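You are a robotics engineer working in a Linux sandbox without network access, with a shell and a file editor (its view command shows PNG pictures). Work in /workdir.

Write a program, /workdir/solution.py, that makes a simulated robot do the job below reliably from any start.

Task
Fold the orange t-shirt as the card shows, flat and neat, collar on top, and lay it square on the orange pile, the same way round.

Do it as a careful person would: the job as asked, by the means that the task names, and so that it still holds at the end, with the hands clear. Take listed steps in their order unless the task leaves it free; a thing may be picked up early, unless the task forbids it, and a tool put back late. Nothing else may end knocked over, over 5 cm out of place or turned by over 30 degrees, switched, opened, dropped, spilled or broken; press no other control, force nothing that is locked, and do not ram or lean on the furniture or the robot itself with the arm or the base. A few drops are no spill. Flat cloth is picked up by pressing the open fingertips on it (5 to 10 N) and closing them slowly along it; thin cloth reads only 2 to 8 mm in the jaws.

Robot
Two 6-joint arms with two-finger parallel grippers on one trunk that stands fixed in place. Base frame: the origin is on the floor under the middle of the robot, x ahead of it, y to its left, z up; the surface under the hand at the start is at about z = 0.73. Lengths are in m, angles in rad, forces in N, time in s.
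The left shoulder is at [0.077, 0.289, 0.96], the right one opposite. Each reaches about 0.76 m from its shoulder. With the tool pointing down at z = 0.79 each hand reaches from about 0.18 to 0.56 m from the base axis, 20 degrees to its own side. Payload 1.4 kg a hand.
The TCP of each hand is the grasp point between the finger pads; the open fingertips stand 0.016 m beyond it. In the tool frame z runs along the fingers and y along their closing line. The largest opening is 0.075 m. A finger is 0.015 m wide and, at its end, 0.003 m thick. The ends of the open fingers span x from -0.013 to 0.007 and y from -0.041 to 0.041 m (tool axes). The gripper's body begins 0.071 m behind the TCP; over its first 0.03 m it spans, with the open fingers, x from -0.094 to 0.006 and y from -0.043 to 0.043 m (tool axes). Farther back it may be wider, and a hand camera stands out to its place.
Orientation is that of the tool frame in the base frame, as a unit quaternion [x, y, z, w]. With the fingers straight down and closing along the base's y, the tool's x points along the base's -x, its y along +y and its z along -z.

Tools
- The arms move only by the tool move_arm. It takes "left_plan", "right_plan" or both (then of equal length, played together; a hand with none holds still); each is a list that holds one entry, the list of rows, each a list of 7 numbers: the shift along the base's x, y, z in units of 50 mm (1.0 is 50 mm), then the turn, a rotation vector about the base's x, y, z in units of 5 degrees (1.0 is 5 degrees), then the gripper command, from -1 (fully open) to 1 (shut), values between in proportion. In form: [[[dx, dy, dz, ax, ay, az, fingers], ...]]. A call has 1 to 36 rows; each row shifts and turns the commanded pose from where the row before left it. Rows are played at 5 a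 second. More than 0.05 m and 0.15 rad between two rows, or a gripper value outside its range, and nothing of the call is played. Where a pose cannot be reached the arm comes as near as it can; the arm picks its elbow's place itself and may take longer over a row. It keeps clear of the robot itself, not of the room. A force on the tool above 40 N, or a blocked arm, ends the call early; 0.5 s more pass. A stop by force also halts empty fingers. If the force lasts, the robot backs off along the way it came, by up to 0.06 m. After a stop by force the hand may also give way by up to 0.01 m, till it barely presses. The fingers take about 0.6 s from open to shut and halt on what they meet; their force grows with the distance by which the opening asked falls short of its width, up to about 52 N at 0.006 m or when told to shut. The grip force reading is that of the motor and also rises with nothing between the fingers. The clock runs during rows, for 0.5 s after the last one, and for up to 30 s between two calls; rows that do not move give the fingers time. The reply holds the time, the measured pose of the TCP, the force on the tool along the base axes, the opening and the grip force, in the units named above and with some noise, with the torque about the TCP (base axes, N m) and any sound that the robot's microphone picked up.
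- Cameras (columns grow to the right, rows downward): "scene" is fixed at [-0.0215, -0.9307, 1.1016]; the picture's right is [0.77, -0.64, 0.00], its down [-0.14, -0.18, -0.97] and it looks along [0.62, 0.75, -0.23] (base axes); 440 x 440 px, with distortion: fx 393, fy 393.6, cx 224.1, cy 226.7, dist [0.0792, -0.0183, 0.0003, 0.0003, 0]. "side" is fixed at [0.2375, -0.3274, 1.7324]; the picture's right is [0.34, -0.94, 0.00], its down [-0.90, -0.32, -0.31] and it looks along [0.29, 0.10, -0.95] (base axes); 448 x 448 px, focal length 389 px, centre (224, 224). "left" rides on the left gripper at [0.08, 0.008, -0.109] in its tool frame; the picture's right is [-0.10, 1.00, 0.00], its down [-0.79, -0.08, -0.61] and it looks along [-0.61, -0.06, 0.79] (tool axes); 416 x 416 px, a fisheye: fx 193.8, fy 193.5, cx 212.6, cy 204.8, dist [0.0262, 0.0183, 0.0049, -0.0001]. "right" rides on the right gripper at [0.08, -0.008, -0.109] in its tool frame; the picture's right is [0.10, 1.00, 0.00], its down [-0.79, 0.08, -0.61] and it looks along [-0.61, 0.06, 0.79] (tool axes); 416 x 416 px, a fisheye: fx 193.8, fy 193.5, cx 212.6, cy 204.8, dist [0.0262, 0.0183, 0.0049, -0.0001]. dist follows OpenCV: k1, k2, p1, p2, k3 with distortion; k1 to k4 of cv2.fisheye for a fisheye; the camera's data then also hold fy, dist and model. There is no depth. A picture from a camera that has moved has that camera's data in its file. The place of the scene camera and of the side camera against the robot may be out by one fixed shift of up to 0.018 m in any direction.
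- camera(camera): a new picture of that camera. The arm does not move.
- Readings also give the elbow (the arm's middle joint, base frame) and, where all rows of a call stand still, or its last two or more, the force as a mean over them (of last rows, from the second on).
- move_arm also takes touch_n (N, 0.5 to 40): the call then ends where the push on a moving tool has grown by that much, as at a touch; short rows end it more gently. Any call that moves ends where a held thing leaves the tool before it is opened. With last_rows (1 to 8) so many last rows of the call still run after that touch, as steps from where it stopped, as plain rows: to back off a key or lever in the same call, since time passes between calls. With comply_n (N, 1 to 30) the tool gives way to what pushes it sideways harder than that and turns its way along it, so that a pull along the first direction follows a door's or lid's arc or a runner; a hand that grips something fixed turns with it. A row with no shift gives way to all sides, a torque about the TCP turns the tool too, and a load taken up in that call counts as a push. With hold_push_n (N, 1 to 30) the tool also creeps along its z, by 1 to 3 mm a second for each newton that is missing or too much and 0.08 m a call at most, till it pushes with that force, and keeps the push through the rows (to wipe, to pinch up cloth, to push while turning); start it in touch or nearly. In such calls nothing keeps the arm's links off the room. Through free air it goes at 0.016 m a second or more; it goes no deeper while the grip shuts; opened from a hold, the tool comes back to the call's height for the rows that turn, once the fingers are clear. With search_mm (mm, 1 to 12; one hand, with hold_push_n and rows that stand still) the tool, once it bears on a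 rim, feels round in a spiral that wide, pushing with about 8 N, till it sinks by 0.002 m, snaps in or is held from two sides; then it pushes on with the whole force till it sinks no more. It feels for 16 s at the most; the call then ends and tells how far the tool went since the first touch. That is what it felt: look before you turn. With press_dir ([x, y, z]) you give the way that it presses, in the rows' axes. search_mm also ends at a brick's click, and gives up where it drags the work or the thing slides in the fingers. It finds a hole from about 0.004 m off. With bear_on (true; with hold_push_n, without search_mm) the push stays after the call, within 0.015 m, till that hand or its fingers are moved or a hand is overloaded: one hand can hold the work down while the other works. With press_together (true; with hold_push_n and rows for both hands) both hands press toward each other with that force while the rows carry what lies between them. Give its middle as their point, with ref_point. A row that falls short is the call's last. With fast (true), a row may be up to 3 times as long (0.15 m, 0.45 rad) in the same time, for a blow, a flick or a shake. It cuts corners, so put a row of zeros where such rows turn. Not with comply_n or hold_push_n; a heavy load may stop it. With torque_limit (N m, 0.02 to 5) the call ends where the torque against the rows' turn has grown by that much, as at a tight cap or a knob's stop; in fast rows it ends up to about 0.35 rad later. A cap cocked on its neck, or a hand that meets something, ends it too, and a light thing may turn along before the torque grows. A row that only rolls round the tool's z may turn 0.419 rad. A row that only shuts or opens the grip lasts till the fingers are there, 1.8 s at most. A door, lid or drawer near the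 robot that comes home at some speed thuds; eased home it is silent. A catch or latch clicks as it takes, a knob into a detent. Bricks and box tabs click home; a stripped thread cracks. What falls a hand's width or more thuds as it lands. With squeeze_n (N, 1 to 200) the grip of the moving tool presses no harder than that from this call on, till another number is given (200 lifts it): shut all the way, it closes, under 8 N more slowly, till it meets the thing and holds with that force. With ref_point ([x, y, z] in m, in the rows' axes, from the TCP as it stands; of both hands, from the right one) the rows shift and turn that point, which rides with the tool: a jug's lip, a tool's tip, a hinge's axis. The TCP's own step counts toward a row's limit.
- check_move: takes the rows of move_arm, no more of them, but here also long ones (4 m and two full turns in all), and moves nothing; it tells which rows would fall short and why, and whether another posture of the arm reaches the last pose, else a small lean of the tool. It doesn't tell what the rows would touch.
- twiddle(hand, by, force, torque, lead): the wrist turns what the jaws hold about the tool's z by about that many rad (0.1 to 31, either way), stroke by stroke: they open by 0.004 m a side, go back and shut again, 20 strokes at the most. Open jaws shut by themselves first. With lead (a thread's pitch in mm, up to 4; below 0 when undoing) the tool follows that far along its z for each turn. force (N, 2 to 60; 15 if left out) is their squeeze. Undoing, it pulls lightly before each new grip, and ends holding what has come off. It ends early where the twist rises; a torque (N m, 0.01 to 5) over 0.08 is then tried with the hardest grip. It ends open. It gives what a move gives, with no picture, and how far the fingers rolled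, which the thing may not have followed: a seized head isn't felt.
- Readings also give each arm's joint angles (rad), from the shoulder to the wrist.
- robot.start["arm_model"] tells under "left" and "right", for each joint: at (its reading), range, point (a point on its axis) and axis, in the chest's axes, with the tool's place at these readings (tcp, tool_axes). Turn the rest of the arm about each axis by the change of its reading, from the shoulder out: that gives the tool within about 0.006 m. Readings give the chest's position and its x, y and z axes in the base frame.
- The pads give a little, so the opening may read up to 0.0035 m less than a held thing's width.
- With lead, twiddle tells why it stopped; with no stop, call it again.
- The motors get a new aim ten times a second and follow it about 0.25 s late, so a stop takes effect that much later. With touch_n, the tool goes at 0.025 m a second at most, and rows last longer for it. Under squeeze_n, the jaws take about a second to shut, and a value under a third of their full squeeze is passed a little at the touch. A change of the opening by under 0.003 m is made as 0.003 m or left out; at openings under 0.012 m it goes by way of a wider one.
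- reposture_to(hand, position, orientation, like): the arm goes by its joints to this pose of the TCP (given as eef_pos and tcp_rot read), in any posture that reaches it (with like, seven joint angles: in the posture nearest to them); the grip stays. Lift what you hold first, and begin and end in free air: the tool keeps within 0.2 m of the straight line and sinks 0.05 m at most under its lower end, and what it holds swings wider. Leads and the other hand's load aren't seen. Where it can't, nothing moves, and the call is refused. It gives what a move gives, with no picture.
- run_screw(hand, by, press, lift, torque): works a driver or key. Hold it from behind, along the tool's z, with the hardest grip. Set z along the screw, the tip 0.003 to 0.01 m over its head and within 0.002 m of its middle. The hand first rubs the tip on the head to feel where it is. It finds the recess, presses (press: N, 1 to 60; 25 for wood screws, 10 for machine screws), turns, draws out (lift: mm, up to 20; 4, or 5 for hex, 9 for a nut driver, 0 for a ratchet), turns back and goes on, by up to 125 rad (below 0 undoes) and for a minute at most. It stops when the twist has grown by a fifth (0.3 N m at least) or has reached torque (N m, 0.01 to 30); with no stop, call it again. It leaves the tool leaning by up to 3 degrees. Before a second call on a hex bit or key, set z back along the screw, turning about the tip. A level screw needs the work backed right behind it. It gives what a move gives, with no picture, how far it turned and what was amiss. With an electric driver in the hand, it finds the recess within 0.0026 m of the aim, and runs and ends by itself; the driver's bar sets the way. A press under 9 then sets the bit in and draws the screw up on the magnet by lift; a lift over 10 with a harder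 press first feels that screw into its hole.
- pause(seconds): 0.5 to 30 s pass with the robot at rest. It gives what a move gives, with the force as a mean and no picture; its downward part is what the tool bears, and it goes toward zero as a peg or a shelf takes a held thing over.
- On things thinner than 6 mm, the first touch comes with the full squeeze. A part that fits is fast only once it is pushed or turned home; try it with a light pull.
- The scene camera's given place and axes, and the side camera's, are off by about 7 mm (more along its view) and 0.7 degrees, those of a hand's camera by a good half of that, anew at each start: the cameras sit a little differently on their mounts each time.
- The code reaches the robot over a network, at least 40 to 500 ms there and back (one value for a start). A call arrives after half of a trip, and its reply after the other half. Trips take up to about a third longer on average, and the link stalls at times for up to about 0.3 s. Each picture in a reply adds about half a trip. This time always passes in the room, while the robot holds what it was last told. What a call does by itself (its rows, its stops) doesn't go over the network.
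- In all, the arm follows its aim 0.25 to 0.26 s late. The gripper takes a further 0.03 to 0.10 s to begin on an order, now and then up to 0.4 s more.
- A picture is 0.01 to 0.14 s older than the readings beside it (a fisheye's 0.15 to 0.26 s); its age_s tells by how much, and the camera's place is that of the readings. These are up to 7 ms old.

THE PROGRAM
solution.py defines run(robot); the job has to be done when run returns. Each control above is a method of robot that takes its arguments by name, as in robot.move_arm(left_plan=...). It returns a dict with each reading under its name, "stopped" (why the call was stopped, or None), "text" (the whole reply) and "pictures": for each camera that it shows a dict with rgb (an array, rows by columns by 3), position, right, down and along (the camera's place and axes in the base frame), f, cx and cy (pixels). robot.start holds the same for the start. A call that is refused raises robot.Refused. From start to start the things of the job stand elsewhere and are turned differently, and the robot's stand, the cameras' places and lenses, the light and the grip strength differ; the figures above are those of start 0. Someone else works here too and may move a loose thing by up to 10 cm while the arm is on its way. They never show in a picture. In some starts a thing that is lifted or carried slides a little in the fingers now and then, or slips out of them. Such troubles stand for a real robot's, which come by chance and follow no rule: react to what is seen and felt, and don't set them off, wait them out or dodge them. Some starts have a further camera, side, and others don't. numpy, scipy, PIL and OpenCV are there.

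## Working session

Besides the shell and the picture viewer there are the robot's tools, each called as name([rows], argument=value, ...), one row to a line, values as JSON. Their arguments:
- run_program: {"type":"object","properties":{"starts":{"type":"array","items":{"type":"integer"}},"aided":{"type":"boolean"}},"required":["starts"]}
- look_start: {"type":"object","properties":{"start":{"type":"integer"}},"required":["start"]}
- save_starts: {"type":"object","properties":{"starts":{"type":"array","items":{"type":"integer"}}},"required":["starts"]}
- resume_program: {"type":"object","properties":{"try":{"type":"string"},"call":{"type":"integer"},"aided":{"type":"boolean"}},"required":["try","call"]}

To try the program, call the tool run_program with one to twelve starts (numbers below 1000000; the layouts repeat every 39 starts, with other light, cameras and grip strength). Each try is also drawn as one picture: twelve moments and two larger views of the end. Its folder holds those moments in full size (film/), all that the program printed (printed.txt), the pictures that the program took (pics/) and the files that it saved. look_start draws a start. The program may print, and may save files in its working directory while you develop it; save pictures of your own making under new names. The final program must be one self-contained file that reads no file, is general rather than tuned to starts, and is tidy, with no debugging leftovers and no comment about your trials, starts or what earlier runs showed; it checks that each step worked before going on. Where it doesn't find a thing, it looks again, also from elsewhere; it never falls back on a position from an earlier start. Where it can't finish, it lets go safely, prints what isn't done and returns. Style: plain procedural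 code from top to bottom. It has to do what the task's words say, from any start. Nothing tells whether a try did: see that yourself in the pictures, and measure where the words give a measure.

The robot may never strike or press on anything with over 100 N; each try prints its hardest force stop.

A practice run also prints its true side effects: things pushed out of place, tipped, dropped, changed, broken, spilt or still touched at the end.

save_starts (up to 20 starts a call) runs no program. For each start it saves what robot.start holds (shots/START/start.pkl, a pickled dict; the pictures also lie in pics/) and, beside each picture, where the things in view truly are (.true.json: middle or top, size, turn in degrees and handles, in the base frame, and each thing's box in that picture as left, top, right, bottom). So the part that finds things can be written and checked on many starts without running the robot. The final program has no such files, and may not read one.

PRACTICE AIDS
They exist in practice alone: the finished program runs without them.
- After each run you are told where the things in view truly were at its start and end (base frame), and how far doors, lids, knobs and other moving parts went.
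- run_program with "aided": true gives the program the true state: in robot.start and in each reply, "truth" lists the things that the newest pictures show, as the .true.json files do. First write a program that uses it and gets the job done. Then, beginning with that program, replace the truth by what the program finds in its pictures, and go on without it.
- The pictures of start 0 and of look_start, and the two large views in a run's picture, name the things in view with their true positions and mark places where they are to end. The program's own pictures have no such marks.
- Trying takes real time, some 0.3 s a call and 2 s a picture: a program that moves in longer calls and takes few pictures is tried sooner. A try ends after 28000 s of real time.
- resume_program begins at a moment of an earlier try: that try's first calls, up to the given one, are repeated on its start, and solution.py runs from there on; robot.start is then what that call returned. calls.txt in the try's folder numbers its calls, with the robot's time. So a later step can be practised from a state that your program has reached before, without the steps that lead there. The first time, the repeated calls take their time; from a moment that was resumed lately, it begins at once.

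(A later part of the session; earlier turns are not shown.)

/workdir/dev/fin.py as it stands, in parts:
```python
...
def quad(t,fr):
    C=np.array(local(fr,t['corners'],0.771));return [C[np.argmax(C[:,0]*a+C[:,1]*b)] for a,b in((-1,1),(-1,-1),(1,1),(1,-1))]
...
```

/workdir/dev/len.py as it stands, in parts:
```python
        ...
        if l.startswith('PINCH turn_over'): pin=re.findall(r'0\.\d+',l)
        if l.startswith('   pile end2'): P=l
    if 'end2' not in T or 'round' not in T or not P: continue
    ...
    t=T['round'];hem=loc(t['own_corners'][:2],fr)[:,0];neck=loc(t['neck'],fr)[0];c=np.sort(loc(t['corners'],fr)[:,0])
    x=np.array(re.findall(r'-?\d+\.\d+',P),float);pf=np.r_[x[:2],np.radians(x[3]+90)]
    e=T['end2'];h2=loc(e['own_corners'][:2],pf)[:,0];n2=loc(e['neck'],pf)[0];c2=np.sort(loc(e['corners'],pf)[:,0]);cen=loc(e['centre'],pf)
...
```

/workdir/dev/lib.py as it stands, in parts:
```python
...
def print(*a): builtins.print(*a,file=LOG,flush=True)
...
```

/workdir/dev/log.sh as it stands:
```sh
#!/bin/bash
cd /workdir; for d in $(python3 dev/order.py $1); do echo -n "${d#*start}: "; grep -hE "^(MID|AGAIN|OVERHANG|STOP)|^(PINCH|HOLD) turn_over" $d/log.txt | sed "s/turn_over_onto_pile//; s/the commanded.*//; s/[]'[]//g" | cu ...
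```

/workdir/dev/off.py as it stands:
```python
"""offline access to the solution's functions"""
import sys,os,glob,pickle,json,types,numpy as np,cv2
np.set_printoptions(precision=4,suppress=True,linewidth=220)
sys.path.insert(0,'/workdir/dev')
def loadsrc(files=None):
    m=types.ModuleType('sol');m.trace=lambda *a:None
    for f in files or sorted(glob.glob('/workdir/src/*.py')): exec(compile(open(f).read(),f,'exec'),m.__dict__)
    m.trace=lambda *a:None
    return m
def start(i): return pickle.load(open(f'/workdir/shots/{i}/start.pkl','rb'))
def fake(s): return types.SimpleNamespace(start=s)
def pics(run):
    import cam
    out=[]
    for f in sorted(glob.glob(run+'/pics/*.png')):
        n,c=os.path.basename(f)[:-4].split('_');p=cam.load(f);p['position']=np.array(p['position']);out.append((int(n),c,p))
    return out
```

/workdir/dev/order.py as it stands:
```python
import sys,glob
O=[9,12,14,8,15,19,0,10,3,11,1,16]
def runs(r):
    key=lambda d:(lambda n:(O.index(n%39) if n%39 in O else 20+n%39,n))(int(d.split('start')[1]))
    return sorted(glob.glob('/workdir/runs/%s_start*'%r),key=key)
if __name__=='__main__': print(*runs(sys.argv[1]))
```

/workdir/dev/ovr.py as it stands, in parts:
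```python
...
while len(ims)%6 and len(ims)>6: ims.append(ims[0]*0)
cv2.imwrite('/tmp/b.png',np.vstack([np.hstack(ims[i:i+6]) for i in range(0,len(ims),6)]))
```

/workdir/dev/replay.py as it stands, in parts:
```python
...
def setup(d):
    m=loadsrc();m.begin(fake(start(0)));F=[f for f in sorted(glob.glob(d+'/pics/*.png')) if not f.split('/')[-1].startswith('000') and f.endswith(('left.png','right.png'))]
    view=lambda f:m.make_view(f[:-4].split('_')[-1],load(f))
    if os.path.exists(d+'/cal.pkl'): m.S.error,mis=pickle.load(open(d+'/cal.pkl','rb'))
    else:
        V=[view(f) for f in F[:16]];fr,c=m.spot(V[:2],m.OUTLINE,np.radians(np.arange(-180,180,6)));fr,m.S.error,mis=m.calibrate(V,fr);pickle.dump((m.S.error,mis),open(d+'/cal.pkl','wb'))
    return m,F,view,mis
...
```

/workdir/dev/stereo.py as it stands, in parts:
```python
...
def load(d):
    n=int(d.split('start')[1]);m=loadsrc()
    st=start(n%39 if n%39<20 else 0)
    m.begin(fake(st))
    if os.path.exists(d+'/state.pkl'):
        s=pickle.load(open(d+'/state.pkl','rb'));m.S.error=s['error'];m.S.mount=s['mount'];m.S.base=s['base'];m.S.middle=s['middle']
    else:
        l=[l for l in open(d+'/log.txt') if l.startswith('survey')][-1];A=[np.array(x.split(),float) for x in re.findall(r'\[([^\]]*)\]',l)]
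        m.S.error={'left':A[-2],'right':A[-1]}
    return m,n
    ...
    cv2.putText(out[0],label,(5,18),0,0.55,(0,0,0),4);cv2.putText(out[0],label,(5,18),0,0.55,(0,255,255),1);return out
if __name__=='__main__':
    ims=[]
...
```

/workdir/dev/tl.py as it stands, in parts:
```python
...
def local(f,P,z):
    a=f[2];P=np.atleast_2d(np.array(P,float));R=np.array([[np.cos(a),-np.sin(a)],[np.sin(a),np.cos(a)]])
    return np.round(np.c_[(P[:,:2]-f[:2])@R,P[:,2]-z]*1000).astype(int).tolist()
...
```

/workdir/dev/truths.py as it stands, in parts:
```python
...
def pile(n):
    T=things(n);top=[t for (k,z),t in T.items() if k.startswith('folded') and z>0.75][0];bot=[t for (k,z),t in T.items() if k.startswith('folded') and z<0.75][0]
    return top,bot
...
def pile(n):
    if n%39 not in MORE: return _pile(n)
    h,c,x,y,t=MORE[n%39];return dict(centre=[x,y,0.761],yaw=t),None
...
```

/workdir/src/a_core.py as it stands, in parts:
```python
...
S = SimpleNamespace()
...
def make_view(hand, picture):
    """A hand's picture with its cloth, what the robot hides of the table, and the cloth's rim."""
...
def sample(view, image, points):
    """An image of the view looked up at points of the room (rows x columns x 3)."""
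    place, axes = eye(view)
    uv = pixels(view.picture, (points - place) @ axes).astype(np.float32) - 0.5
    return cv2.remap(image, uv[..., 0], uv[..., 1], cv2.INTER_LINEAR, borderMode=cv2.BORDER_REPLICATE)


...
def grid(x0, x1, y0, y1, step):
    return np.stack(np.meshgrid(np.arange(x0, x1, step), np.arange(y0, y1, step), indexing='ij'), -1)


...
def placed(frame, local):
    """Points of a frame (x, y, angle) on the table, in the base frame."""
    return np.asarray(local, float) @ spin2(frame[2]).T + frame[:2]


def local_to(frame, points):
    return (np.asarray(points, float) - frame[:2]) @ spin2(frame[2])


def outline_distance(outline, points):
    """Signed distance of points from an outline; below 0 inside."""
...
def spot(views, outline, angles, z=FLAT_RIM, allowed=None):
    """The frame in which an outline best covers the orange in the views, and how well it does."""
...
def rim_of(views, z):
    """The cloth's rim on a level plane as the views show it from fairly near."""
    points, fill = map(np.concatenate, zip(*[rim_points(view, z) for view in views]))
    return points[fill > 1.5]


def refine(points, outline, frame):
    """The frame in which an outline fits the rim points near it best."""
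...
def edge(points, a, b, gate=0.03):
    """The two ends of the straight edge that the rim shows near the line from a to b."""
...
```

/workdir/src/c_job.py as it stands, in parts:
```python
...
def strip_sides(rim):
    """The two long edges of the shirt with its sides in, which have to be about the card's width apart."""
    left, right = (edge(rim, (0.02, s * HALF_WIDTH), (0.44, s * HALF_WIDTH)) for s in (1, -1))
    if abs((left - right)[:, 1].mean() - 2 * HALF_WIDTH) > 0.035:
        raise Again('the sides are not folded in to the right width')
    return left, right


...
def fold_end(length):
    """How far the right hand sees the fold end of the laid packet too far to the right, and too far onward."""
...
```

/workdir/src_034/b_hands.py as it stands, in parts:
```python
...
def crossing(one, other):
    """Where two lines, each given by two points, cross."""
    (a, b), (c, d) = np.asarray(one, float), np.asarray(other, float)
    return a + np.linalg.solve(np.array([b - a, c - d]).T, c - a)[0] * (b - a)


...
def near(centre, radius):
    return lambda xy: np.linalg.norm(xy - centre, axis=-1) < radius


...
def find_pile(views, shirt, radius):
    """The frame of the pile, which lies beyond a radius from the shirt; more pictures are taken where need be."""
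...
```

```bash
cd /workdir && cat dev/topv.py dev/plen2.py dev/midfit.py | head -90; ls runs/034_start*/ | head -60 | tr '\n' ' '
```

```text
"""topv.py RUN set view z starts...: one view rectified on a plane, in the true pile's frame"""
import sys;sys.path.insert(0,'/workdir/dev')
from stereo import *
run,name,k,z=sys.argv[1:5];ims=[]
for n in sys.argv[5:]:
    d=f'/workdir/runs/{run}_start{n}';m,n=load(d);fr=pickle.load(open(d+'/state.pkl','rb'))['pile']
    V=[m.make_view(c,p) for c,p in pickle.load(open(d+f'/set_{name}.pkl','rb'))];v=V[int(k)]
    res=0.0008;g=m.grid(-0.16,0.16,-0.14,0.14,res)[::-1,::-1];xy=m.placed(fr,g);P=np.concatenate([xy,np.full(xy.shape[:2]+(1,),float(z))],-1)
    im=m.sample(v,v.picture['rgb'],P)[:,:,::-1].copy();im=np.clip(im*(200/np.percentile(im[150:250,100:250,2],40)),0,255).astype(np.uint8)
    px=lambda u,w:(int((g[0,0,1]-w)/res),int((g[0,0,0]-u)/res))
    cv2.rectangle(im,px(.122,.1075),px(-.122,-.1075),(255,0,0),1);cv2.putText(im,str(n),(5,18),0,0.6,(255,0,0),2);ims.append(im)
while len(ims)%6 and len(ims)>6: ims.append(ims[0]*0)
cv2.imwrite('/tmp/a.png',np.vstack([np.hstack(ims[i:i+6]) for i in range(0,len(ims),6)]))
import sys;sys.path.insert(0,'/workdir/dev')
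from replay import *
NECK=dict(zip(range(20,32),[96,88,99,89,109,114,109,110,113,125,126,116]));CEN=dict(zip(range(20,32),[-24,-17,-16,-23,-9,-13,-7,-6,-4,3,4,-5]));ims=[]
for n in range(20,32):
    d=f'/workdir/runs/027_start{n}';m,F,view,mis=setup(d)
    seq=''.join(f[:-4].split('_')[-1][0] for f in F);k=seq.rindex('lr')
    V=[view(f) for f in F[k-4:k-2]];fr,c=m.spot(V,m.PACKET,np.radians(np.arange(-24,57,4)),m.PACKET_RIM,m.near((0.415,0),0.15));rim=m.rim_of(V,m.PACKET_RIM);fr=m.refine(rim,m.PACKET,fr);rim=m.local_to(fr,rim);rim=rim[np.abs(m.outline_distance(m.PACKET,rim))<0.06]
    sh=[np.median(rim[(rim[:,0]<-0.08)&(np.abs(rim[:,1]-v)<0.008),0]) for v in(0.072,-0.072)];fold=m.edge(rim,(0.12,-0.08),(0.12,0.08))[:,0].mean()
    print(n,seq[16:].replace('lr','.'),'length %.0f'%(1e3*m.packet_length(rim)),'shoulders %.0f %.0f'%tuple(1e3*(fold-np.array(sh))),'neck',NECK[n],'centre',CEN[n],fr)
    g=m.grid(-0.16,0.16,-0.14,0.14,0.0009)[::-1,::-1];P=np.dstack([m.placed(fr,g),np.full(g.shape[:2],0.741)]);im=m.sample(V[1],V[1].picture['rgb'],P)[:,:,::-1].copy();cv2.putText(im,str(n),(5,15),0,0.55,(255,0,0),2);ims.append(im)
cv2.imwrite('/tmp/a.png',np.vstack([np.hstack(ims[i:i+6]) for i in range(0,len(ims),6)]))
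import sys;sys.path.insert(0,'/workdir/dev')
from stereo import *
import order,glob,tl,fin
def blob(m,views,fr,z,box):
    g=m.grid(*box,0.001);xy=m.placed(fr,g);c,seen=m.plan_view(views,xy,z)
    w=((c<0.4)&seen).astype(np.uint8);w=cv2.morphologyEx(w,cv2.MORPH_OPEN,np.ones((3,3)))
    n,L,st,_=cv2.connectedComponentsWithStats(w);best=None
    for i in range(1,n):
        x,y,W,H,A=st[i]
        if x==0 or x+W==w.shape[1]: continue
        if best is None or A>st[best][4]: best=i
    if best is None: return np.full(5,np.nan)
    P=g[L==best];e,V=np.linalg.eigh(np.cov(P.T));d=V[:,1]*np.sign(V[1,1])
    return np.r_[P.mean(0)*1e3,np.degrees(np.arctan2(-d[0],d[1])),(P[:,1].min()+P[:,1].max())*500,(P[:,1].max()-P[:,1].min())*1e3]
R=[]
for run in sys.argv[1].split(','):
  for d in order.runs(run):
    m,n=load(d)
    if n in(170,171,175,156,166,205): continue
    fr=pickle.load(open(d+'/state.pkl','rb'))['pile'];T=tl.load(d)
    f=sorted(glob.glob(d+'/set_mid*.pkl'))[-1];v=m.make_view(*pickle.load(open(f,'rb'))[0])
    b=blob(m,[v],fr,0.81,(-0.16,0,-0.13,0.13));u,w=m.local_to(fr,m.rim_of([v],0.786)).T
    sel=(u>-0.13)&(u<-0.09)&(w<-0.06)&(w>-0.16);right=np.median(w[sel])*1e3
    near=np.median(u[(np.abs(w)<0.06)&(u<-0.1)&(u>-0.2)])*1e3
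    V=[m.make_view(c,p) for c,p in pickle.load(open(d+'/set_end2.pkl','rb'))];e=blob(m,[V[0],V[3]],fr,0.792,(-0.09,0.04,-0.1,0.1))
    t=T['end2'];q=fin.quad(t,t['pile']);c=tl.local(t['pile'],t['centre'],0)[0];po=m.local_to(t['pile'],fr[:2])*1e3
    row=[b[1],b[3],b[2],right,near,e[0],e[1],e[2],(q[0][1]+q[1][1])/2,(q[0][0]+q[1][0])/2,c[1],po[0],po[1],np.degrees(fr[2]-t['pile'][2])];R.append(row)
    print(n,'mid: fish v %4.0f mid %4.0f ang %4.0f right %5.0f near %5.0f | end: fish u %4.0f v %4.0f ang %4.1f | truth fold v %4.0f u %4.0f centre v %3.0f | pile est off %3.0f %3.0f %4.1f'%tuple(row))
R=np.array(R);np.set_printoptions(precision=2,suppress=True,linewidth=200);print(np.nanmean(R,0),np.nanstd(R,0),sep='\n');R=R[~np.isnan(R).any(1)];print(np.corrcoef(R.T)[:5,5:11])
runs/034_start273/: calls.txt film film.png hover_fold_hem_up.pkl hover_fold_second_side.pkl hover_turn_collar_away.pkl hover_turn_face_down.pkl hover_turn_over_onto_pile.pkl hover_turn_round.pkl hover_turn_sideways.pkl log.txt pics printed.txt rec.pkl set_end2.pkl set_flat.pkl set_flipped.pkl set_half.pkl set_mid0.pkl set_packet.pkl set_round.pkl set_sides.pkl set_strip.pkl set_turned.pkl solution.py state.pkl v01_flat.jpg v02_flat_scene.jpg v03_turned.jpg v04_turned_scene.jpg v05_flipped.jpg v06_flipped_scene.jpg v07_sides.jpg v08_sides_scene.jpg v09_strip.jpg v10_strip_scene.jpg v11_packet.jpg v12_packet_scene.jpg v13_half.jpg v14_half_scene.jpg v15_round.jpg v16_round_scene.jpg v17_round.jpg v18_round_scene.jpg v19_carry0_scene.jpg v20_mid0_scene.jpg v21_end0_scene.jpg v22_end1_scene.jpg v23_end2_scene.jpg v24_end_scene.jpg  runs/034_start274/: calls.txt film film.png hover_fold_hem_up.pkl hover_fold_second_side.pkl hover_turn_collar_away.pkl hover_turn_face_down.pkl 
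```

```bash
cd /workdir && cat > dev/slant.py <<'E'
"""slant.py: hem slant on the strip, fold slant of the packet on the table and on the pile"""
import sys;sys.path.insert(0,'/workdir/dev')
from replay import *
import stereo,re,order
def shape(m,V,fr,z,outline):
    rim=m.rim_of(V,z);fr=m.refine(rim,outline,fr);rim=m.local_to(fr,rim);return fr,rim[np.abs(m.outline_distance(outline,rim))<0.06]
def ang(e,k): return (e[1]-e[0])[k]/(e[1]-e[0])[1-k]
def measure(m,strip,packet,end,pile):
    fr,c=m.spot(strip,m.STRIP,np.radians(np.arange(-30,31,4)),m.STRIP_RIM,m.near((0.485,0.02),0.15));fr,rim=shape(m,strip,fr,m.STRIP_RIM,m.STRIP)
    L,R=m.strip_sides(rim);hem=m.edge(rim,(0,-0.08),(0,0.08));cl,cr=m.crossing(L,hem),m.crossing(R,hem)
    fr,c=m.spot(packet,m.PACKET,np.radians(np.arange(-24,57,4)),m.PACKET_RIM,m.near((0.415,0),0.15));fr,rim=shape(m,packet,fr,m.PACKET_RIM,m.PACKET)
    side=np.mean([ang(m.edge(rim,(-0.085,s*0.1015),(0.1,s*0.1015)),1) for s in(1,-1)]);fold=m.edge(rim,(0.12,-0.085),(0.12,0.085))
    sh=[np.median(rim[(rim[:,0]<-0.08)&(np.abs(rim[:,1]-v)<0.008),0]) for v in(0.072,-0.072)]
    a=-(ang(fold,0)+side)*200;b=(sh[0]-sh[1]+side*0.144)*1e3
    rim=m.local_to(pile,m.rim_of(end,0.783));side2=np.mean([ang(m.edge(rim,(-0.1,s*0.103),(0.07,s*0.103)),1) for s in(1,-1)])
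    f2=m.edge(rim,(-0.122,-0.085),(-0.122,0.085))
    return [(cl[0]-cr[0])*1e3,a,b,ang(f2,0)*200,-side2*200,(ang(f2,0)+side2)*200,f2[:,0].mean()*1e3,pile[0]*1e3,pile[1]*1e3,np.degrees(pile[2])]
def harness(d):
    m,n=stereo.load(d);S=lambda k:[m.make_view(c,p) for c,p in pickle.load(open(d+f'/set_{k}.pkl','rb'))]
    P=[l for l in open(d+'/log.txt') if l.startswith('   pile end2')]
    if not P: return None
    x=np.array(re.findall(r'-?\d+\.\d+',P[0]),float);e=S('end2')
    return n,measure(m,S('strip'),S('round'),[e[4]],np.r_[x[:2],np.radians(x[3]+90)])
def clean(a):
    run,n,p=a.split(':');x,y,t=map(float,p.split(','));m,F,view,mis=setup(f'/workdir/runs/{run}_start{n}')
    seq=''.join(f[:-4].split('_')[-1][0] for f in F);k=seq.rindex('lr');j=re.compile('lrrr').search(seq,16).start()+2;j=seq.index('lr',j)
    return int(n),measure(m,[view(f) for f in F[j:j+2]],[view(f) for f in F[k-4:k-2]],[view(f) for f in F[-2:]],np.array([x,y,np.radians(t+90)]))
if __name__=='__main__':
    R=[]
    for r in Pool(2).map(harness,[d for a in sys.argv[1:] if ':' not in a for d in order.runs(a)])+Pool(2).map(clean,[a for a in sys.argv[1:] if ':' in a]):
        if r: R.append(r[1]);print(r[0],' '.join('%6.1f'%v for v in r[1]))
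    print('hem dL-R | table: left shorter, shoulder L-R | pile: fold L-R, rot, unsquare, fold u | x y yaw')
    R=np.array(R);np.set_printoptions(precision=2);print(R.mean(0),R.std(0),np.corrcoef(R.T)[:7],sep='\n')
E
echo "035:393:0.374,-0.257,-96 035:413:0.363,-0.458,-82 035:411:0.355,-0.461,-76 035:400:0.377,-0.451,-72 035:419:0.312,-0.366,-98 035:420:0.302,-0.434,-91 035:397:0.369,-0.349,-91 035:404:0.331,-0.386,-75 035:407:0.316,-0.436,-91 035:415:0.316,-0.325,-88 035:391:0.365,-0.444,-74" > dev/p035.txt
python3 dev/slant.py 028 034 $(cat dev/p035.txt)
```

```text
283    8.3    3.3   -3.1   -1.8   -2.2    0.4 -128.1  389.0 -445.0   21.0
293    7.6    1.8   -0.3  106.3    9.1   97.1  -95.3  325.0 -406.0   -2.0
294    0.3    1.3   -5.6   34.7   17.1   17.6 -112.6  355.0 -461.0   12.0
333    4.7    2.1    3.5   10.4    3.1    7.3 -124.3  356.0 -462.0   13.0
296    6.1    1.2    1.0  109.3   -9.7  119.1  -86.4  363.0 -455.0    6.0
335   -1.6   -0.5    6.1    6.1  -17.0   23.1  -97.1  361.0 -455.0    8.0
301   -5.9    2.7   -0.1   98.6   -2.7  101.3 -100.3  390.0 -431.0   13.0
302    5.0    8.4   -2.7   -3.4   -3.5    0.1  -94.6  312.0 -366.0   -8.0
341   15.3    2.7   -5.3   12.7  -10.4   23.1 -100.0  312.0 -366.0   -8.0
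342   12.5   -1.7   -8.8   -1.5    4.3   -5.8 -104.1  302.0 -434.0   -1.0
304   -1.6   16.8   -8.6    7.2   13.1   -5.8  -92.9  334.0 -405.0  -12.0
285   -9.9   11.0    1.7   85.6    0.2   85.3 -102.3  317.0 -372.0    1.0
281   -3.5    9.5    4.4   -8.6   -8.2   -0.5 -117.4  397.0 -347.0   15.0
292    4.4    4.4    5.5   74.7   -0.2   74.9 -102.0  348.0 -402.0   -1.0
273    6.0    5.6   -0.6    0.0   -8.7    8.7 -122.0  347.0 -417.0    0.0
276   16.2    8.2   -5.9   -1.0   -0.4   -0.6 -110.1  374.0 -257.0   -5.0
284  -10.9   18.9   -8.5    0.0   10.8  -10.8 -122.0  449.0 -318.0   12.0
274    2.4   -0.2   10.6   23.3   -0.8   24.1 -121.1  351.0 -454.0   21.0
289   -7.5    4.9   -0.4    7.0   -2.7    9.7  -95.7  371.0 -429.0   -1.0
374   10.9    5.1    0.7    3.9    2.2    1.7 -103.9  362.0 -454.0   10.0
380    5.5   12.8    2.4   72.7   -3.5   76.2  -89.2  312.0 -366.0   -8.0
381    6.3    7.7   -9.3  101.9    5.4   96.4  -87.6  302.0 -434.0   -1.0
382   11.7    1.0    1.8    0.0    9.7   -9.7 -122.0  333.0 -404.0  -12.0
393    4.5    8.0   -4.7    0.7  -16.3   16.9 -121.2  374.0 -257.0   -6.0
413   -3.6    5.1   -8.8   14.9    6.7    8.2 -119.8  363.0 -458.0    8.0
411   -9.2   10.2   -4.3   26.9   21.1    5.8 -118.7  355.0 -461.0   14.0
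400   12.0    5.4   -4.9    8.6   -1.9   10.6 -112.7  377.0 -451.0   18.0
419   -0.8    9.5    3.2    6.1    1.0    5.1 -123.3  312.0 -366.0   -8.0
420    5.9    5.4    0.8   33.5   12.3   21.2 -111.6  302.0 -434.0   -1.0
397   -4.2    5.9   -7.4   12.1   -1.4   13.5 -121.6  369.0 -349.0   -1.0
404    2.0   12.5    5.1   27.2    7.1   20.1 -125.3  331.0 -386.0   15.0
407    2.5    4.2   -2.3   21.5    6.9   14.6 -124.2  316.0 -436.0   -1.0
415   15.4    0.8    0.7   13.5    9.5    3.9 -124.0  316.0 -325.0    2.0
391   13.6    5.0  -11.7    9.2    2.1    7.1 -118.6  365.0 -444.0   16.0
hem dL-R | table: left shorter, shoulder L-R | pile: fold L-R, rot, unsquare, fold u | x y yaw
[   3.55    5.86   -1.64   26.83    1.53   25.3  -110.35  348.29 -403.15    3.79]
[ 7.46  4.74  5.24 35.61  8.62 36.14 12.68 32.66 55.29  9.59]
[[ 1.   -0.44 -0.1  -0.13 -0.13 -0.1   0.02 -0.35  0.07 -0.18]
 [-0.44  1.   -0.22 -0.07  0.2  -0.12  0.01  0.19  0.44 -0.15]
 [-0.1  -0.22  1.    0.16 -0.26  0.22 -0.04 -0.12 -0.09  0.13]
 [-0.13 -0.07  0.16  1.    0.06  0.97  0.57 -0.24 -0.2  -0.04]
 [-0.13  0.2  -0.26  0.06  1.   -0.18 -0.21 -0.17 -0.24  0.06]
 [-0.1  -0.12  0.22  0.97 -0.18  1.    0.61 -0.19 -0.14 -0.06]
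 [ 0.02  0.01 -0.04  0.57 -0.21  0.61  1.   -0.28 -0.12 -0.38]]
```

```bash
cd /workdir && bash dev/log.sh 034 | cut -c1-260; bash dev/log.sh 028 | cut -c1-260; python3 dev/fin.py 028 end2; cat > dev/midc.py <<'E'
"""midc.py RUN:n:x,y,turn ... : the end-of-lay views of clean runs, rectified, with the measure"""
import sys;sys.path.insert(0,'/workdir/dev')
from replay import *
ims=[]
for a in sys.argv[1:]:
    run,n,p=a.split(':');x,y,t=map(float,p.split(','));fr=np.array([x,y,np.radians(t+90)])
    m,F,view,mis=setup(f'/workdir/runs/{run}_start{n}');k=max(i for i,f in enumerate(F) if f.endswith('left.png'))
    V=[view(f) for f in F[k-2:k]];m.look_right=lambda more:[];m.S.pile=m.find_pile(V,np.array([0.41,fr[1]+0.33]),0.17);out=[]
    for f in F[k+2:-2]:
        v=view(f);m.take=lambda *a:[v];out.append(np.round(np.array(m.fold_end(0.24))*1e3))
    print(n,*out)
    g=m.grid(-0.19,0.13,-0.14,0.14,0.0009)[::-1,::-1];im=m.sample(v,v.picture['rgb'],np.dstack([m.placed(m.S.pile,g),np.full(g.shape[:2],0.786)]))[:,:,::-1].copy()
    px=lambda u,w:(int((g[0,0,1]-w)/0.0009),int((g[0,0,0]-u)/0.0009));cv2.rectangle(im,px(.122,.1075),px(-.122,-.1075),(255,0,0),1);cv2.putText(im,n,(5,15),0,0.55,(255,0,0),2);ims.append(im)
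while len(ims)%6 and len(ims)>6: ims.append(ims[0]*0)
cv2.imwrite('/tmp/b.png',np.vstack([np.hstack(ims[i:i+6]) for i in range(0,len(ims),6)]))
E
python3 dev/midc.py $(cat dev/p035.txt)
```

```text
285: PINCH  0.0078, 0.0079;HOLD  0.0076, 0.0079;MID mid0 0.0060 -0.0026;OVERHANG 0.0135;
281: PINCH  0.0080, 0.0067;HOLD  0.0078, 0.0066;MID mid0 0.0050 -0.0031;OVERHANG 0.0215;
292: PINCH  0.0074, 0.0074;HOLD  0.0074, 0.0074;MID mid0 0.0060 -0.0079;OVERHANG 0.0100;
273: PINCH  0.0070, 0.0080;HOLD  0.0069, 0.0080;MID mid0 0.0010 0.0006;OVERHANG 0.0135;
276: PINCH  0.0076, 0.0083;HOLD  0.0073, 0.0083;MID mid0 -0.0050 -0.0029;OVERHANG 0.0140;
284: PINCH  0.0083, 0.0083;HOLD  0.0079, 0.0083;MID mid0 -0.0050 -0.0035;OVERHANG 0.0175;
274: STOP 85.9 stopped in row 4 (left hand): the held thing left the tool; ;PINCH  0.0063, 0.0055;HOLD  0.0060, 0.0055;MID mid0 -0.0040 0.0075;OVERHANG 0.0215;
289: PINCH  0.0071, 0.0073;STOP 254.5 stopped in row 2 (left hand): the arm was blocked; ;HOLD  0.0071, 0.0073;MID mid0 -0.0020 -0.0048;OVERHANG 0.0135;
374: STOP 282.4 stopped in row 4 (right hand): the held thing left the tool; ;PINCH  0.0072, 0.0082;HOLD  0.0072, 0.0082;MID mid0 0.0040 0.0004;OVERHANG 0.0100;
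380: STOP 223.4 stopped in row 4 (right hand): the held thing left the tool; ;PINCH  0.0070, 0.0083;HOLD  0.0070, 0.0083;MID mid0 0.0020 0.0085;OVERHANG 0.0060;
381: PINCH  0.0078, 0.0070;HOLD  0.0077, 0.0070;MID mid0 0.0120 0.0019;HOLD  0.0077, 0.0070;MID mid1 0.0020 -0.0041;OVERHANG 0.0095;
382: STOP 268.8 stopped in row 4 (right hand): the held thing left the tool; ;PINCH  0.0080, 0.0078;HOLD  0.0080, 0.0076;MID mid0 -0.0020 0.0023;OVERHANG 0.0135;
283: STOP 313.9 stopped in row 4 (right hand): the held thing left the tool; ;PINCH  0.0082, 0.0070;HOLD  0.0080, 0.0070;MID mid0 0.0070 -0.0030;OVERHANG 0.0255;
293: PINCH  0.0082, 0.0078;HOLD  0.0082, 0.0071;MID mid0 -0.0060 0.0020;OVERHANG 0.0175;
294: PINCH  0.0079, 0.0080;HOLD  0.0078, 0.0080;MID mid0 -0.0090 0.0030;OVERHANG 0.0135;
333: STOP 296.5 stopped in row 4 (right hand): the held thing left the tool; ;PINCH  0.0070, 0.0077;HOLD  0.0070, 0.0077;MID mid0 0.0100 -0.0140;HOLD  0.0070, 0.0077;MID mid1 0.0040 -0.0045;OVERHANG 0.0140;
296: STOP 273.4 stopped in row 4 (left hand): the held thing left the tool; ;PINCH  0.0059, 0.0082;HOLD  0.0059, 0.0080;MID mid0 0.0050 0.0040;OVERHANG 0.0135;
335: STOP 265.1 stopped in row 4 (right hand): the held thing left the tool; ;PINCH  0.0064, 0.0073;HOLD  0.0064, 0.0073;MID mid0 -0.0000 0.0020;OVERHANG 0.0175;
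301: STOP 248.8 stopped in row 1 (left hand): the force on the tool passed its limit at 40 N (t;PINCH  0.0080, 0.0075;HOLD  0.0080, 0.0075;MID mid0 0.0030 0.0010;OVERHANG 0.0135;
302: STOP 197.4 stopped in row 4 (left hand): the force on the tool passed its limit at 40 N (t;PINCH  0.0065, 0.0074;HOLD  0.0065, 0.0074;MID mid0 0.0120 -0.0040;HOLD  0.0065, 0.0074;MID mid1 0.0030 -0.0060;OVERHANG 0.0175;
341: PINCH  0.0070, 0.0070;HOLD  0.0070, 0.0070;MID mid0 0.0220 0.0090;HOLD  0.0070, 0.0070;MID mid1 0.0070 -0.0020;OVERHANG 0.0175;
303: Stopped, because the shirt slipped out of the fingers. Not done: hem up, turned over onto the pile, flat and square on the pile.

342: PINCH  0.0075, 0.0075;HOLD  0.0075, 0.0075;MID mid0 -0.0020 -0.0010;OVERHANG 0.0095;
304: STOP 197.1 stopped in row 4 (left hand): the held thing left the tool; ;PINCH  0.0074, 0.0080;HOLD  0.0072, 0.0080;MID mid0 0.0140 0.0050;HOLD  0.0072, 0.0080;MID mid1 0.0100 0.0070;HOLD  0.0070, 0.0080;MID mid2 0.0080 0.0060;OVERHANG 0.0140;
283 end2  fold u -123 -124 v  102 -101 | far u   95   91 v  102 -109 | neck  107   4   2 | top 30 | hem u   93  100 z   2 | yaw   8 8.2 7.0 A0 S1 rise 0.005
293 end2  fold u -100 -130 v  107  -93 | far u   93   97 v  103  -92 | neck  105   4   2 | top 35 | hem u   82   75 z  10 | yaw  -2 8.2 7.8 A0 S0 rise 0.005
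294 end2  fold u -102 -118 v  107  -88 | far u  109  101 v   94  -92 | neck  110   7   9 | top 33 | hem u  104  104 z  10 | yaw   2 7.9 8.0 A0 S0 rise 0.005
333 end2  fold u  -94 -123 v  104  -88 | far u   98   94 v  107 -100 | neck  106   5   9 | top 31 | hem u  114   88 z   8 | yaw   2 7.0 7.7 A0 S1 rise 0.0
296 end2  fold u -122 -119 v   96 -104 | far u   91   97 v   93 -107 | neck  102   3   6 | top 32 | hem u   86   98 z   9 | yaw  -8 5.9 8.2 A0 S1 rise 0.005
335 end2  fold u -126 -117 v   94 -103 | far u  105  100 v  100  -98 | neck   94  11  12 | top 28 | hem u  103   97 z  10 | yaw  -8 6.4 7.3 A0 S1 rise 0.0
301 end2  fold u -117 -120 v   93 -102 | far u   94  102 v   87  -86 | neck  101   5  17 | top 28 | hem u   98   90 z  10 | yaw   1 8.0 7.5 A0 S1 rise 0.0
302 end2  fold u -129 -129 v   90 -111 | far u   96   90 v   85  -90 | neck   92   6  18 | top 29 | hem u   91   84 z  13 | yaw  -8 6.5 7.4 A0 S1 rise 0.005
341 end2  fold u -123 -130 v  103 -117 | far u   91   98 v  101 -101 | neck   89  -7   8 | top 26 | hem u   94   98 z   9 | yaw  -8 7.0 7.0 A0 S0 rise 0.0
303 rise 0.005 -
342 end2  fold u  -93 -126 v  101 -101 | far u  108   95 v   86 -102 | neck  108  -4   2 | top 30 | hem u   95   87 z  10 | yaw  -1 7.5 7.5 A0 S0 rise 0.0
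304 end2  fold u -119 -139 v  108 -104 | far u  103   74 v   80 -113 | neck   86 -12   8 | top 28 | hem u   93   70 z   5 | yaw -13 7.4 8.0 A0 S1 rise 0.0
393 [7. 6.]
413 [-3.  2.]
411 [-11.  -2.]
400 [-0.  1.]
419 [11.  0.] [  1. -11.]
420 [-2. -1.]
397 [5. 3.]
404 [  7. -17.] [ 2. -9.]
407 [-1. -2.]
415 [ -9. -10.] [-7. -6.]
391 [-4.  1.]
```

View /tmp/b.png

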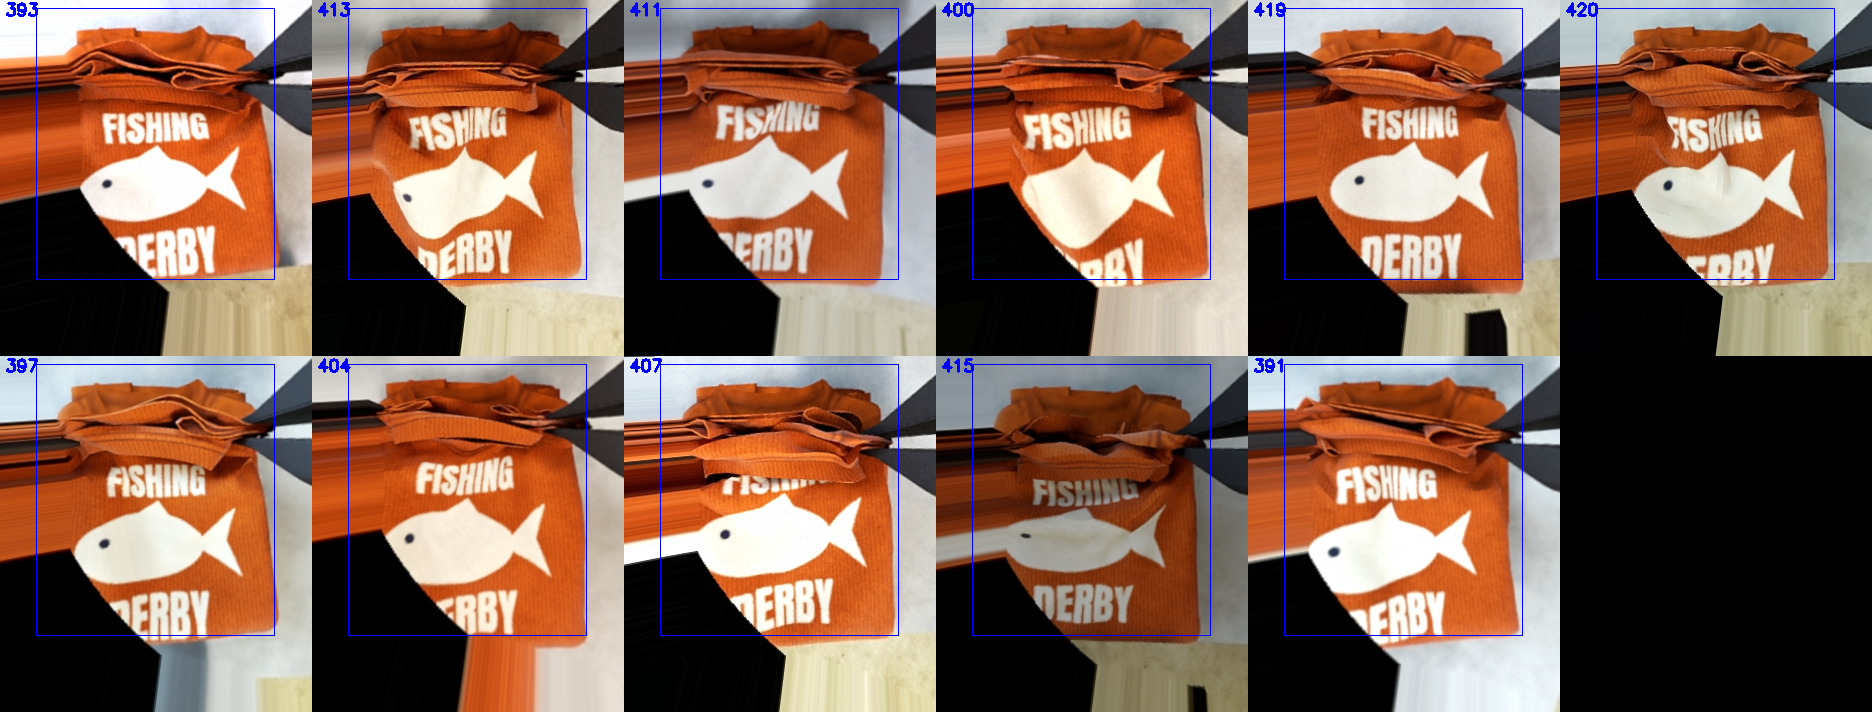

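```bash
cd /workdir && cat dev/tl.py | head -30; cat > dev/corner.py <<'E'
import sys;sys.path.insert(0,'/workdir/dev')
from fin import *
for run in sys.argv[1:]:
  for d in order.runs(run):
    n=int(d.split('start')[1]);T=load(d)
    if 'end2' not in T: continue
    fr=T['end2']['pile'];mid=sorted(k for k in T if k.startswith('mid'))[-1];s=''
    c='carry'+mid[3:];C=np.array(local(fr,T[c]['corners'],0.771))
    for k in (mid,'end0','end1','end2'):
        q=quad(T[k],fr);s+=' | %4d %4d v %4d %4d top %2d'%(q[0][0],q[1][0],q[0][1],q[1][1],round(T[k]['top_z']*1000-771))
    print(n,'L%2d'%(n%39),np.round(fr*[1e3,1e3,57.3]).astype(int),s)
E
python3 dev/corner.py 028 034; grep -h "truth" runs/028_start342/log.txt | tail -5 | cut -c1-900
```

```text
"""truth records of a run by snap name; car/lai/end in the pile's frame, others in the shirt's found frame"""
import sys,glob,re,ast,numpy as np
sys.path.insert(0,'/workdir/dev');import truths,order
np.set_printoptions(precision=3,suppress=True,linewidth=250)
def load(d):
    T={};pile=None;fr=None;L=open(d+'/log.txt').read().split('\n')
    for l in L:
        if l.startswith('SEE'): fr=np.array(re.findall(r'\[([^\]]*)\]',l)[1].split(),float)
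        if l.startswith('   truth'): t=ast.literal_eval(l.split('truth',1)[1].strip());t['frame']=fr;T[t['snap']]=t
    for l in L:
        if l.startswith('   pile'):
            k=l.split()[1];c=ast.literal_eval(re.search(r'\[.*\]',l).group(0))
            if k in T: T[k]['pile']=np.r_[c[:2],np.radians(float(l.split()[-1])+90)]
    return T
def var(d): return ([l.strip()[4:] for l in open(d+'/log.txt') if l.startswith('VAR')]+[''])[0]
def local(f,P,z):
    a=f[2];P=np.atleast_2d(np.array(P,float));R=np.array([[np.cos(a),-np.sin(a)],[np.sin(a),np.cos(a)]])
    return np.round(np.c_[(P[:,:2]-f[:2])@R,P[:,2]-z]*1000).astype(int).tolist()
if __name__=='__main__':
    for d in order.runs(sys.argv[1]):
        n=int(d.split('start')[1]);T=load(d);print(n,var(d))
        tp=truths.pile(n)[0];p0=np.r_[tp['centre'][:2],np.radians(tp['yaw']+90)]
        for k in sys.argv[2:]:
            t=T.get(k)
            if not t: continue
            on=k[:3] in('car','lai','end','mid');fr=t.get('pile',p0) if on else t['frame']
            f=lambda P:local(fr,P,0.771 if on else 0.73);s=lambda x:str(x).replace(' ','')
            print('   ',k,'corn',s([c[:2] for c in f(t['corners'])]),'own',s(f(t['own_corners'])),'neck',s(f(t['neck'])[0]),'top',t['top_z'],*(['pile moved',s(np.round((fr-p0)*[1e3,1e3,57.3]).astype(int).tolist())] if on else []))
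283 L10 [ 389 -445   21]  | -127 -142 v  107  -96 top 54 | -121 -122 v  102 -102 top 48 | -122 -122 v  101 -102 top 43 | -123 -124 v  102 -101 top 30
293 L20 [ 325 -406   -2]  | -102 -128 v  100  -95 top 52 | -103 -128 v  100  -94 top 46 | -102 -128 v  100  -94 top 45 | -100 -130 v  107  -93 top 35
294 L21 [ 355 -461   12]  | -104 -121 v  108  -88 top 66 | -102 -118 v  108  -87 top 52 | -102 -118 v  108  -87 top 42 | -102 -118 v  107  -88 top 33
333 L21 [ 356 -462   13]  | -101 -125 v   96  -89 top 57 | -100 -120 v   96  -88 top 42 | -100 -120 v   97  -88 top 39 |  -94 -123 v  104  -88 top 31
296 L23 [ 363 -455    6]  | -120 -112 v   94 -104 top 58 | -120 -112 v   94 -104 top 42 | -120 -112 v   95 -104 top 38 | -122 -119 v   96 -104 top 32
335 L23 [ 361 -455    8]  | -123 -119 v   95 -104 top 61 | -123 -118 v   95 -104 top 38 | -123 -118 v   95 -104 top 38 | -126 -117 v   94 -103 top 28
301 L28 [ 390 -431   13]  | -120 -119 v   89 -104 top 66 | -120 -117 v   89 -103 top 41 | -113 -117 v   92 -102 top 39 | -117 -120 v   93 -102 top 28
302 L29 [ 312 -366   -8]  | -126 -128 v   89 -112 top 52 | -128 -129 v   89 -112 top 51 | -128 -129 v   89 -112 top 53 | -129 -129 v   90 -111 top 29
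341 L29 [ 312 -366   -8]  | -117 -130 v  103 -117 top 66 | -119 -129 v  104 -117 top 41 | -119 -129 v  104 -117 top 43 | -123 -130 v  103 -117 top 26
342 L30 [ 302 -434   -1]  |  -96 -125 v   91 -102 top 56 |  -96 -125 v   92 -101 top 44 |  -96 -125 v   92 -102 top 43 |  -93 -126 v  101 -101 top 30
304 L31 [ 334 -405  -12]  | -121 -137 v  106 -105 top 63 | -119 -139 v  107 -104 top 29 | -119 -139 v  107 -104 top 29 | -119 -139 v  108 -104 top 28
285 L12 [ 317 -372    1]  | -115 -120 v  105 -106 top 56 | -115 -120 v  105 -106 top 40 | -115 -120 v  105 -106 top 40 | -115 -123 v  105 -103 top 30
281 L 8 [ 397 -347   15]  | -133 -127 v   92 -109 top 51 | -133 -127 v   92 -109 top 36 | -133 -127 v   92 -109 top 36 | -133 -129 v   92 -107 top 29
292 L19 [ 348 -402   -1]  | -121 -116 v   95 -108 top 63 | -119 -115 v   95 -108 top 46 | -119 -115 v   95 -108 top 45 | -120 -116 v   96 -107 top 27
273 L 0 [ 347 -417    0]  | -133 -118 v   84 -112 top 61 | -127 -120 v   90 -108 top 36 | -127 -120 v   90 -108 top 35 | -127 -121 v   90 -107 top 29
276 L 3 [ 374 -257   -5]  | -123 -131 v  107  -99 top 51 | -124 -131 v  107  -98 top 50 | -124 -131 v  107  -98 top 35 | -123 -131 v  107  -97 top 31
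284 L11 [ 449 -318   12]  | -105 -116 v  107  -99 top 67 | -105 -116 v  108  -99 top 47 | -105 -116 v  108  -99 top 42 | -106 -117 v  108  -99 top 29
274 L 1 [ 351 -454   21]  | -118 -127 v   83  -95 top 44 | -118 -128 v   83  -94 top 39 | -117 -127 v   82  -95 top 35 | -114 -129 v   86  -94 top 31
289 L16 [ 371 -429   -1]  | -120 -119 v  100 -103 top 65 | -120 -119 v  100 -102 top 41 | -120 -119 v  100 -103 top 38 | -119 -120 v  101 -101 top 29
374 L23 [ 362 -454   10]  |  -98 -118 v  102 -101 top 66 |  -98 -116 v  103 -101 top 40 |  -97 -117 v  103 -101 top 36 |  -98 -118 v  105 -101 top 29
380 L29 [ 312 -366   -8]  | -116 -106 v  100 -108 top 53 | -117 -106 v  100 -108 top 37 | -117 -106 v  100 -108 top 37 | -115 -109 v  101 -107 top 28
381 L30 [ 302 -434   -1]  | -114 -124 v  105  -99 top 48 | -114 -124 v  105  -99 top 37 | -114 -124 v  105  -99 top 37 | -115 -126 v  105  -99 top 28
382 L31 [ 333 -404  -12]  | -122 -127 v  110 -100 top 50 | -122 -126 v  110  -99 top 31 | -122 -126 v  110  -99 top 30 | -122 -127 v  110 -100 top 27
   truth {'centre': [0.284, -0.441, 0.788], 'corners': [[0.356, -0.535, 0.781], [0.367, -0.364, 0.778], [0.208, -0.341, 0.795], [0.175, -0.534, 0.777]], 'top_z': 0.827, 'own_corners': [[0.362, -0.414, 0.826], [0.366, -0.465, 0.81], [0.308, -0.385, 0.797], [0.31, -0.494, 0.781]], 'lies_open': 0.21, 'neck': [0.337, -0.436, 0.807], 'snap': 'mid0'}
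   truth {'centre': [0.284, -0.441, 0.788], 'corners': [[0.356, -0.535, 0.781], [0.367, -0.364, 0.778], [0.208, -0.341, 0.795], [0.175, -0.534, 0.777]], 'top_z': 0.827, 'own_corners': [[0.362, -0.414, 0.826], [0.366, -0.465, 0.81], [0.308, -0.385, 0.797], [0.31, -0.494, 0.781]], 'lies_open': 0.21, 'neck': [0.337, -0.436, 0.807], 'snap': 'laid'}
   truth {'centre': [0.289, -0.441, 0.786], 'corners': [[0.393, -0.536, 0.779], [0.415, -0.362, 0.779], [0.208, -0.34, 0.795], [0.175, -0.533, 0.779]], 'top_z': 0.815, 'own_corners': [[0.398, -0.423, 0.789], [0.387, -0.459, 0.787], [0.309, -0.383, 0.795], [0.31, -0.494, 0.781]], 'lies_open': 0.25, 'neck': [0.411, -0.446, 0.78], 'snap': 'end0'}
   truth {'centre': [0.289, -0.441, 0.786], 'corners': [[0.393, -0.536, 0.779], [0.416, -0.36, 0.779], [0.208, -0.34, 0.795], [0.175, -0.534, 0.779]], 'top_z': 0.814, 'own_corners': [[0.398, -0.423, 0.788], [0.388, -0.46, 0.786], [0.309, -0.382, 0.794], [0.31, -0.494, 0.781]], 'lies_open': 0.25, 'neck': [0.411, -0.444, 0.775], 'snap': 'end1'}
   truth {'centre': [0.288, -0.439, 0.783], 'corners': [[0.395, -0.538, 0.778], [0.411, -0.35, 0.779], [0.211, -0.331, 0.789], [0.174, -0.533, 0.778]], 'top_z': 0.801, 'own_corners': [[0.397, -0.417, 0.782], [0.389, -0.461, 0.784], [0.308, -0.381, 0.786], [0.31, -0.494, 0.781]], 'lies_open': 0.27, 'neck': [0.41, -0.44, 0.773], 'snap': 'end2'}
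```

```bash
cd /workdir && python3 - <<'E'
import cv2,numpy as np,glob,pickle
rows=[[],[],[]]
for d in ['028_start342','028_start293','028_start333','034_start374','028_start296','034_start381']:
    d='runs/'+d
    f=sorted(glob.glob(d+'/set_mid*.pkl'))[-1];V=pickle.load(open(f,'rb'))
    im=V[1][1]['rgb'][:,:,::-1].copy();im=cv2.resize(im[20:300,68:348],(320,320));cv2.putText(im,d[-3:],(5,18),0,0.6,(255,0,0),2);rows[0].append(im)
    s=cv2.imread(sorted(glob.glob(d+'/v*carry*_scene.jpg'))[-1]);rows[1].append(cv2.resize(s[130:440,60:370],(320,320)))
    s=cv2.imread(sorted(glob.glob(d+'/v*end0_scene.jpg'))[-1]);rows[2].append(cv2.resize(s[240:440,110:310],(320,320),interpolation=cv2.INTER_CUBIC))
cv2.imwrite('/tmp/b.png',np.vstack([np.hstack(r) for r in rows]))
E
```

```text
(no output)
```

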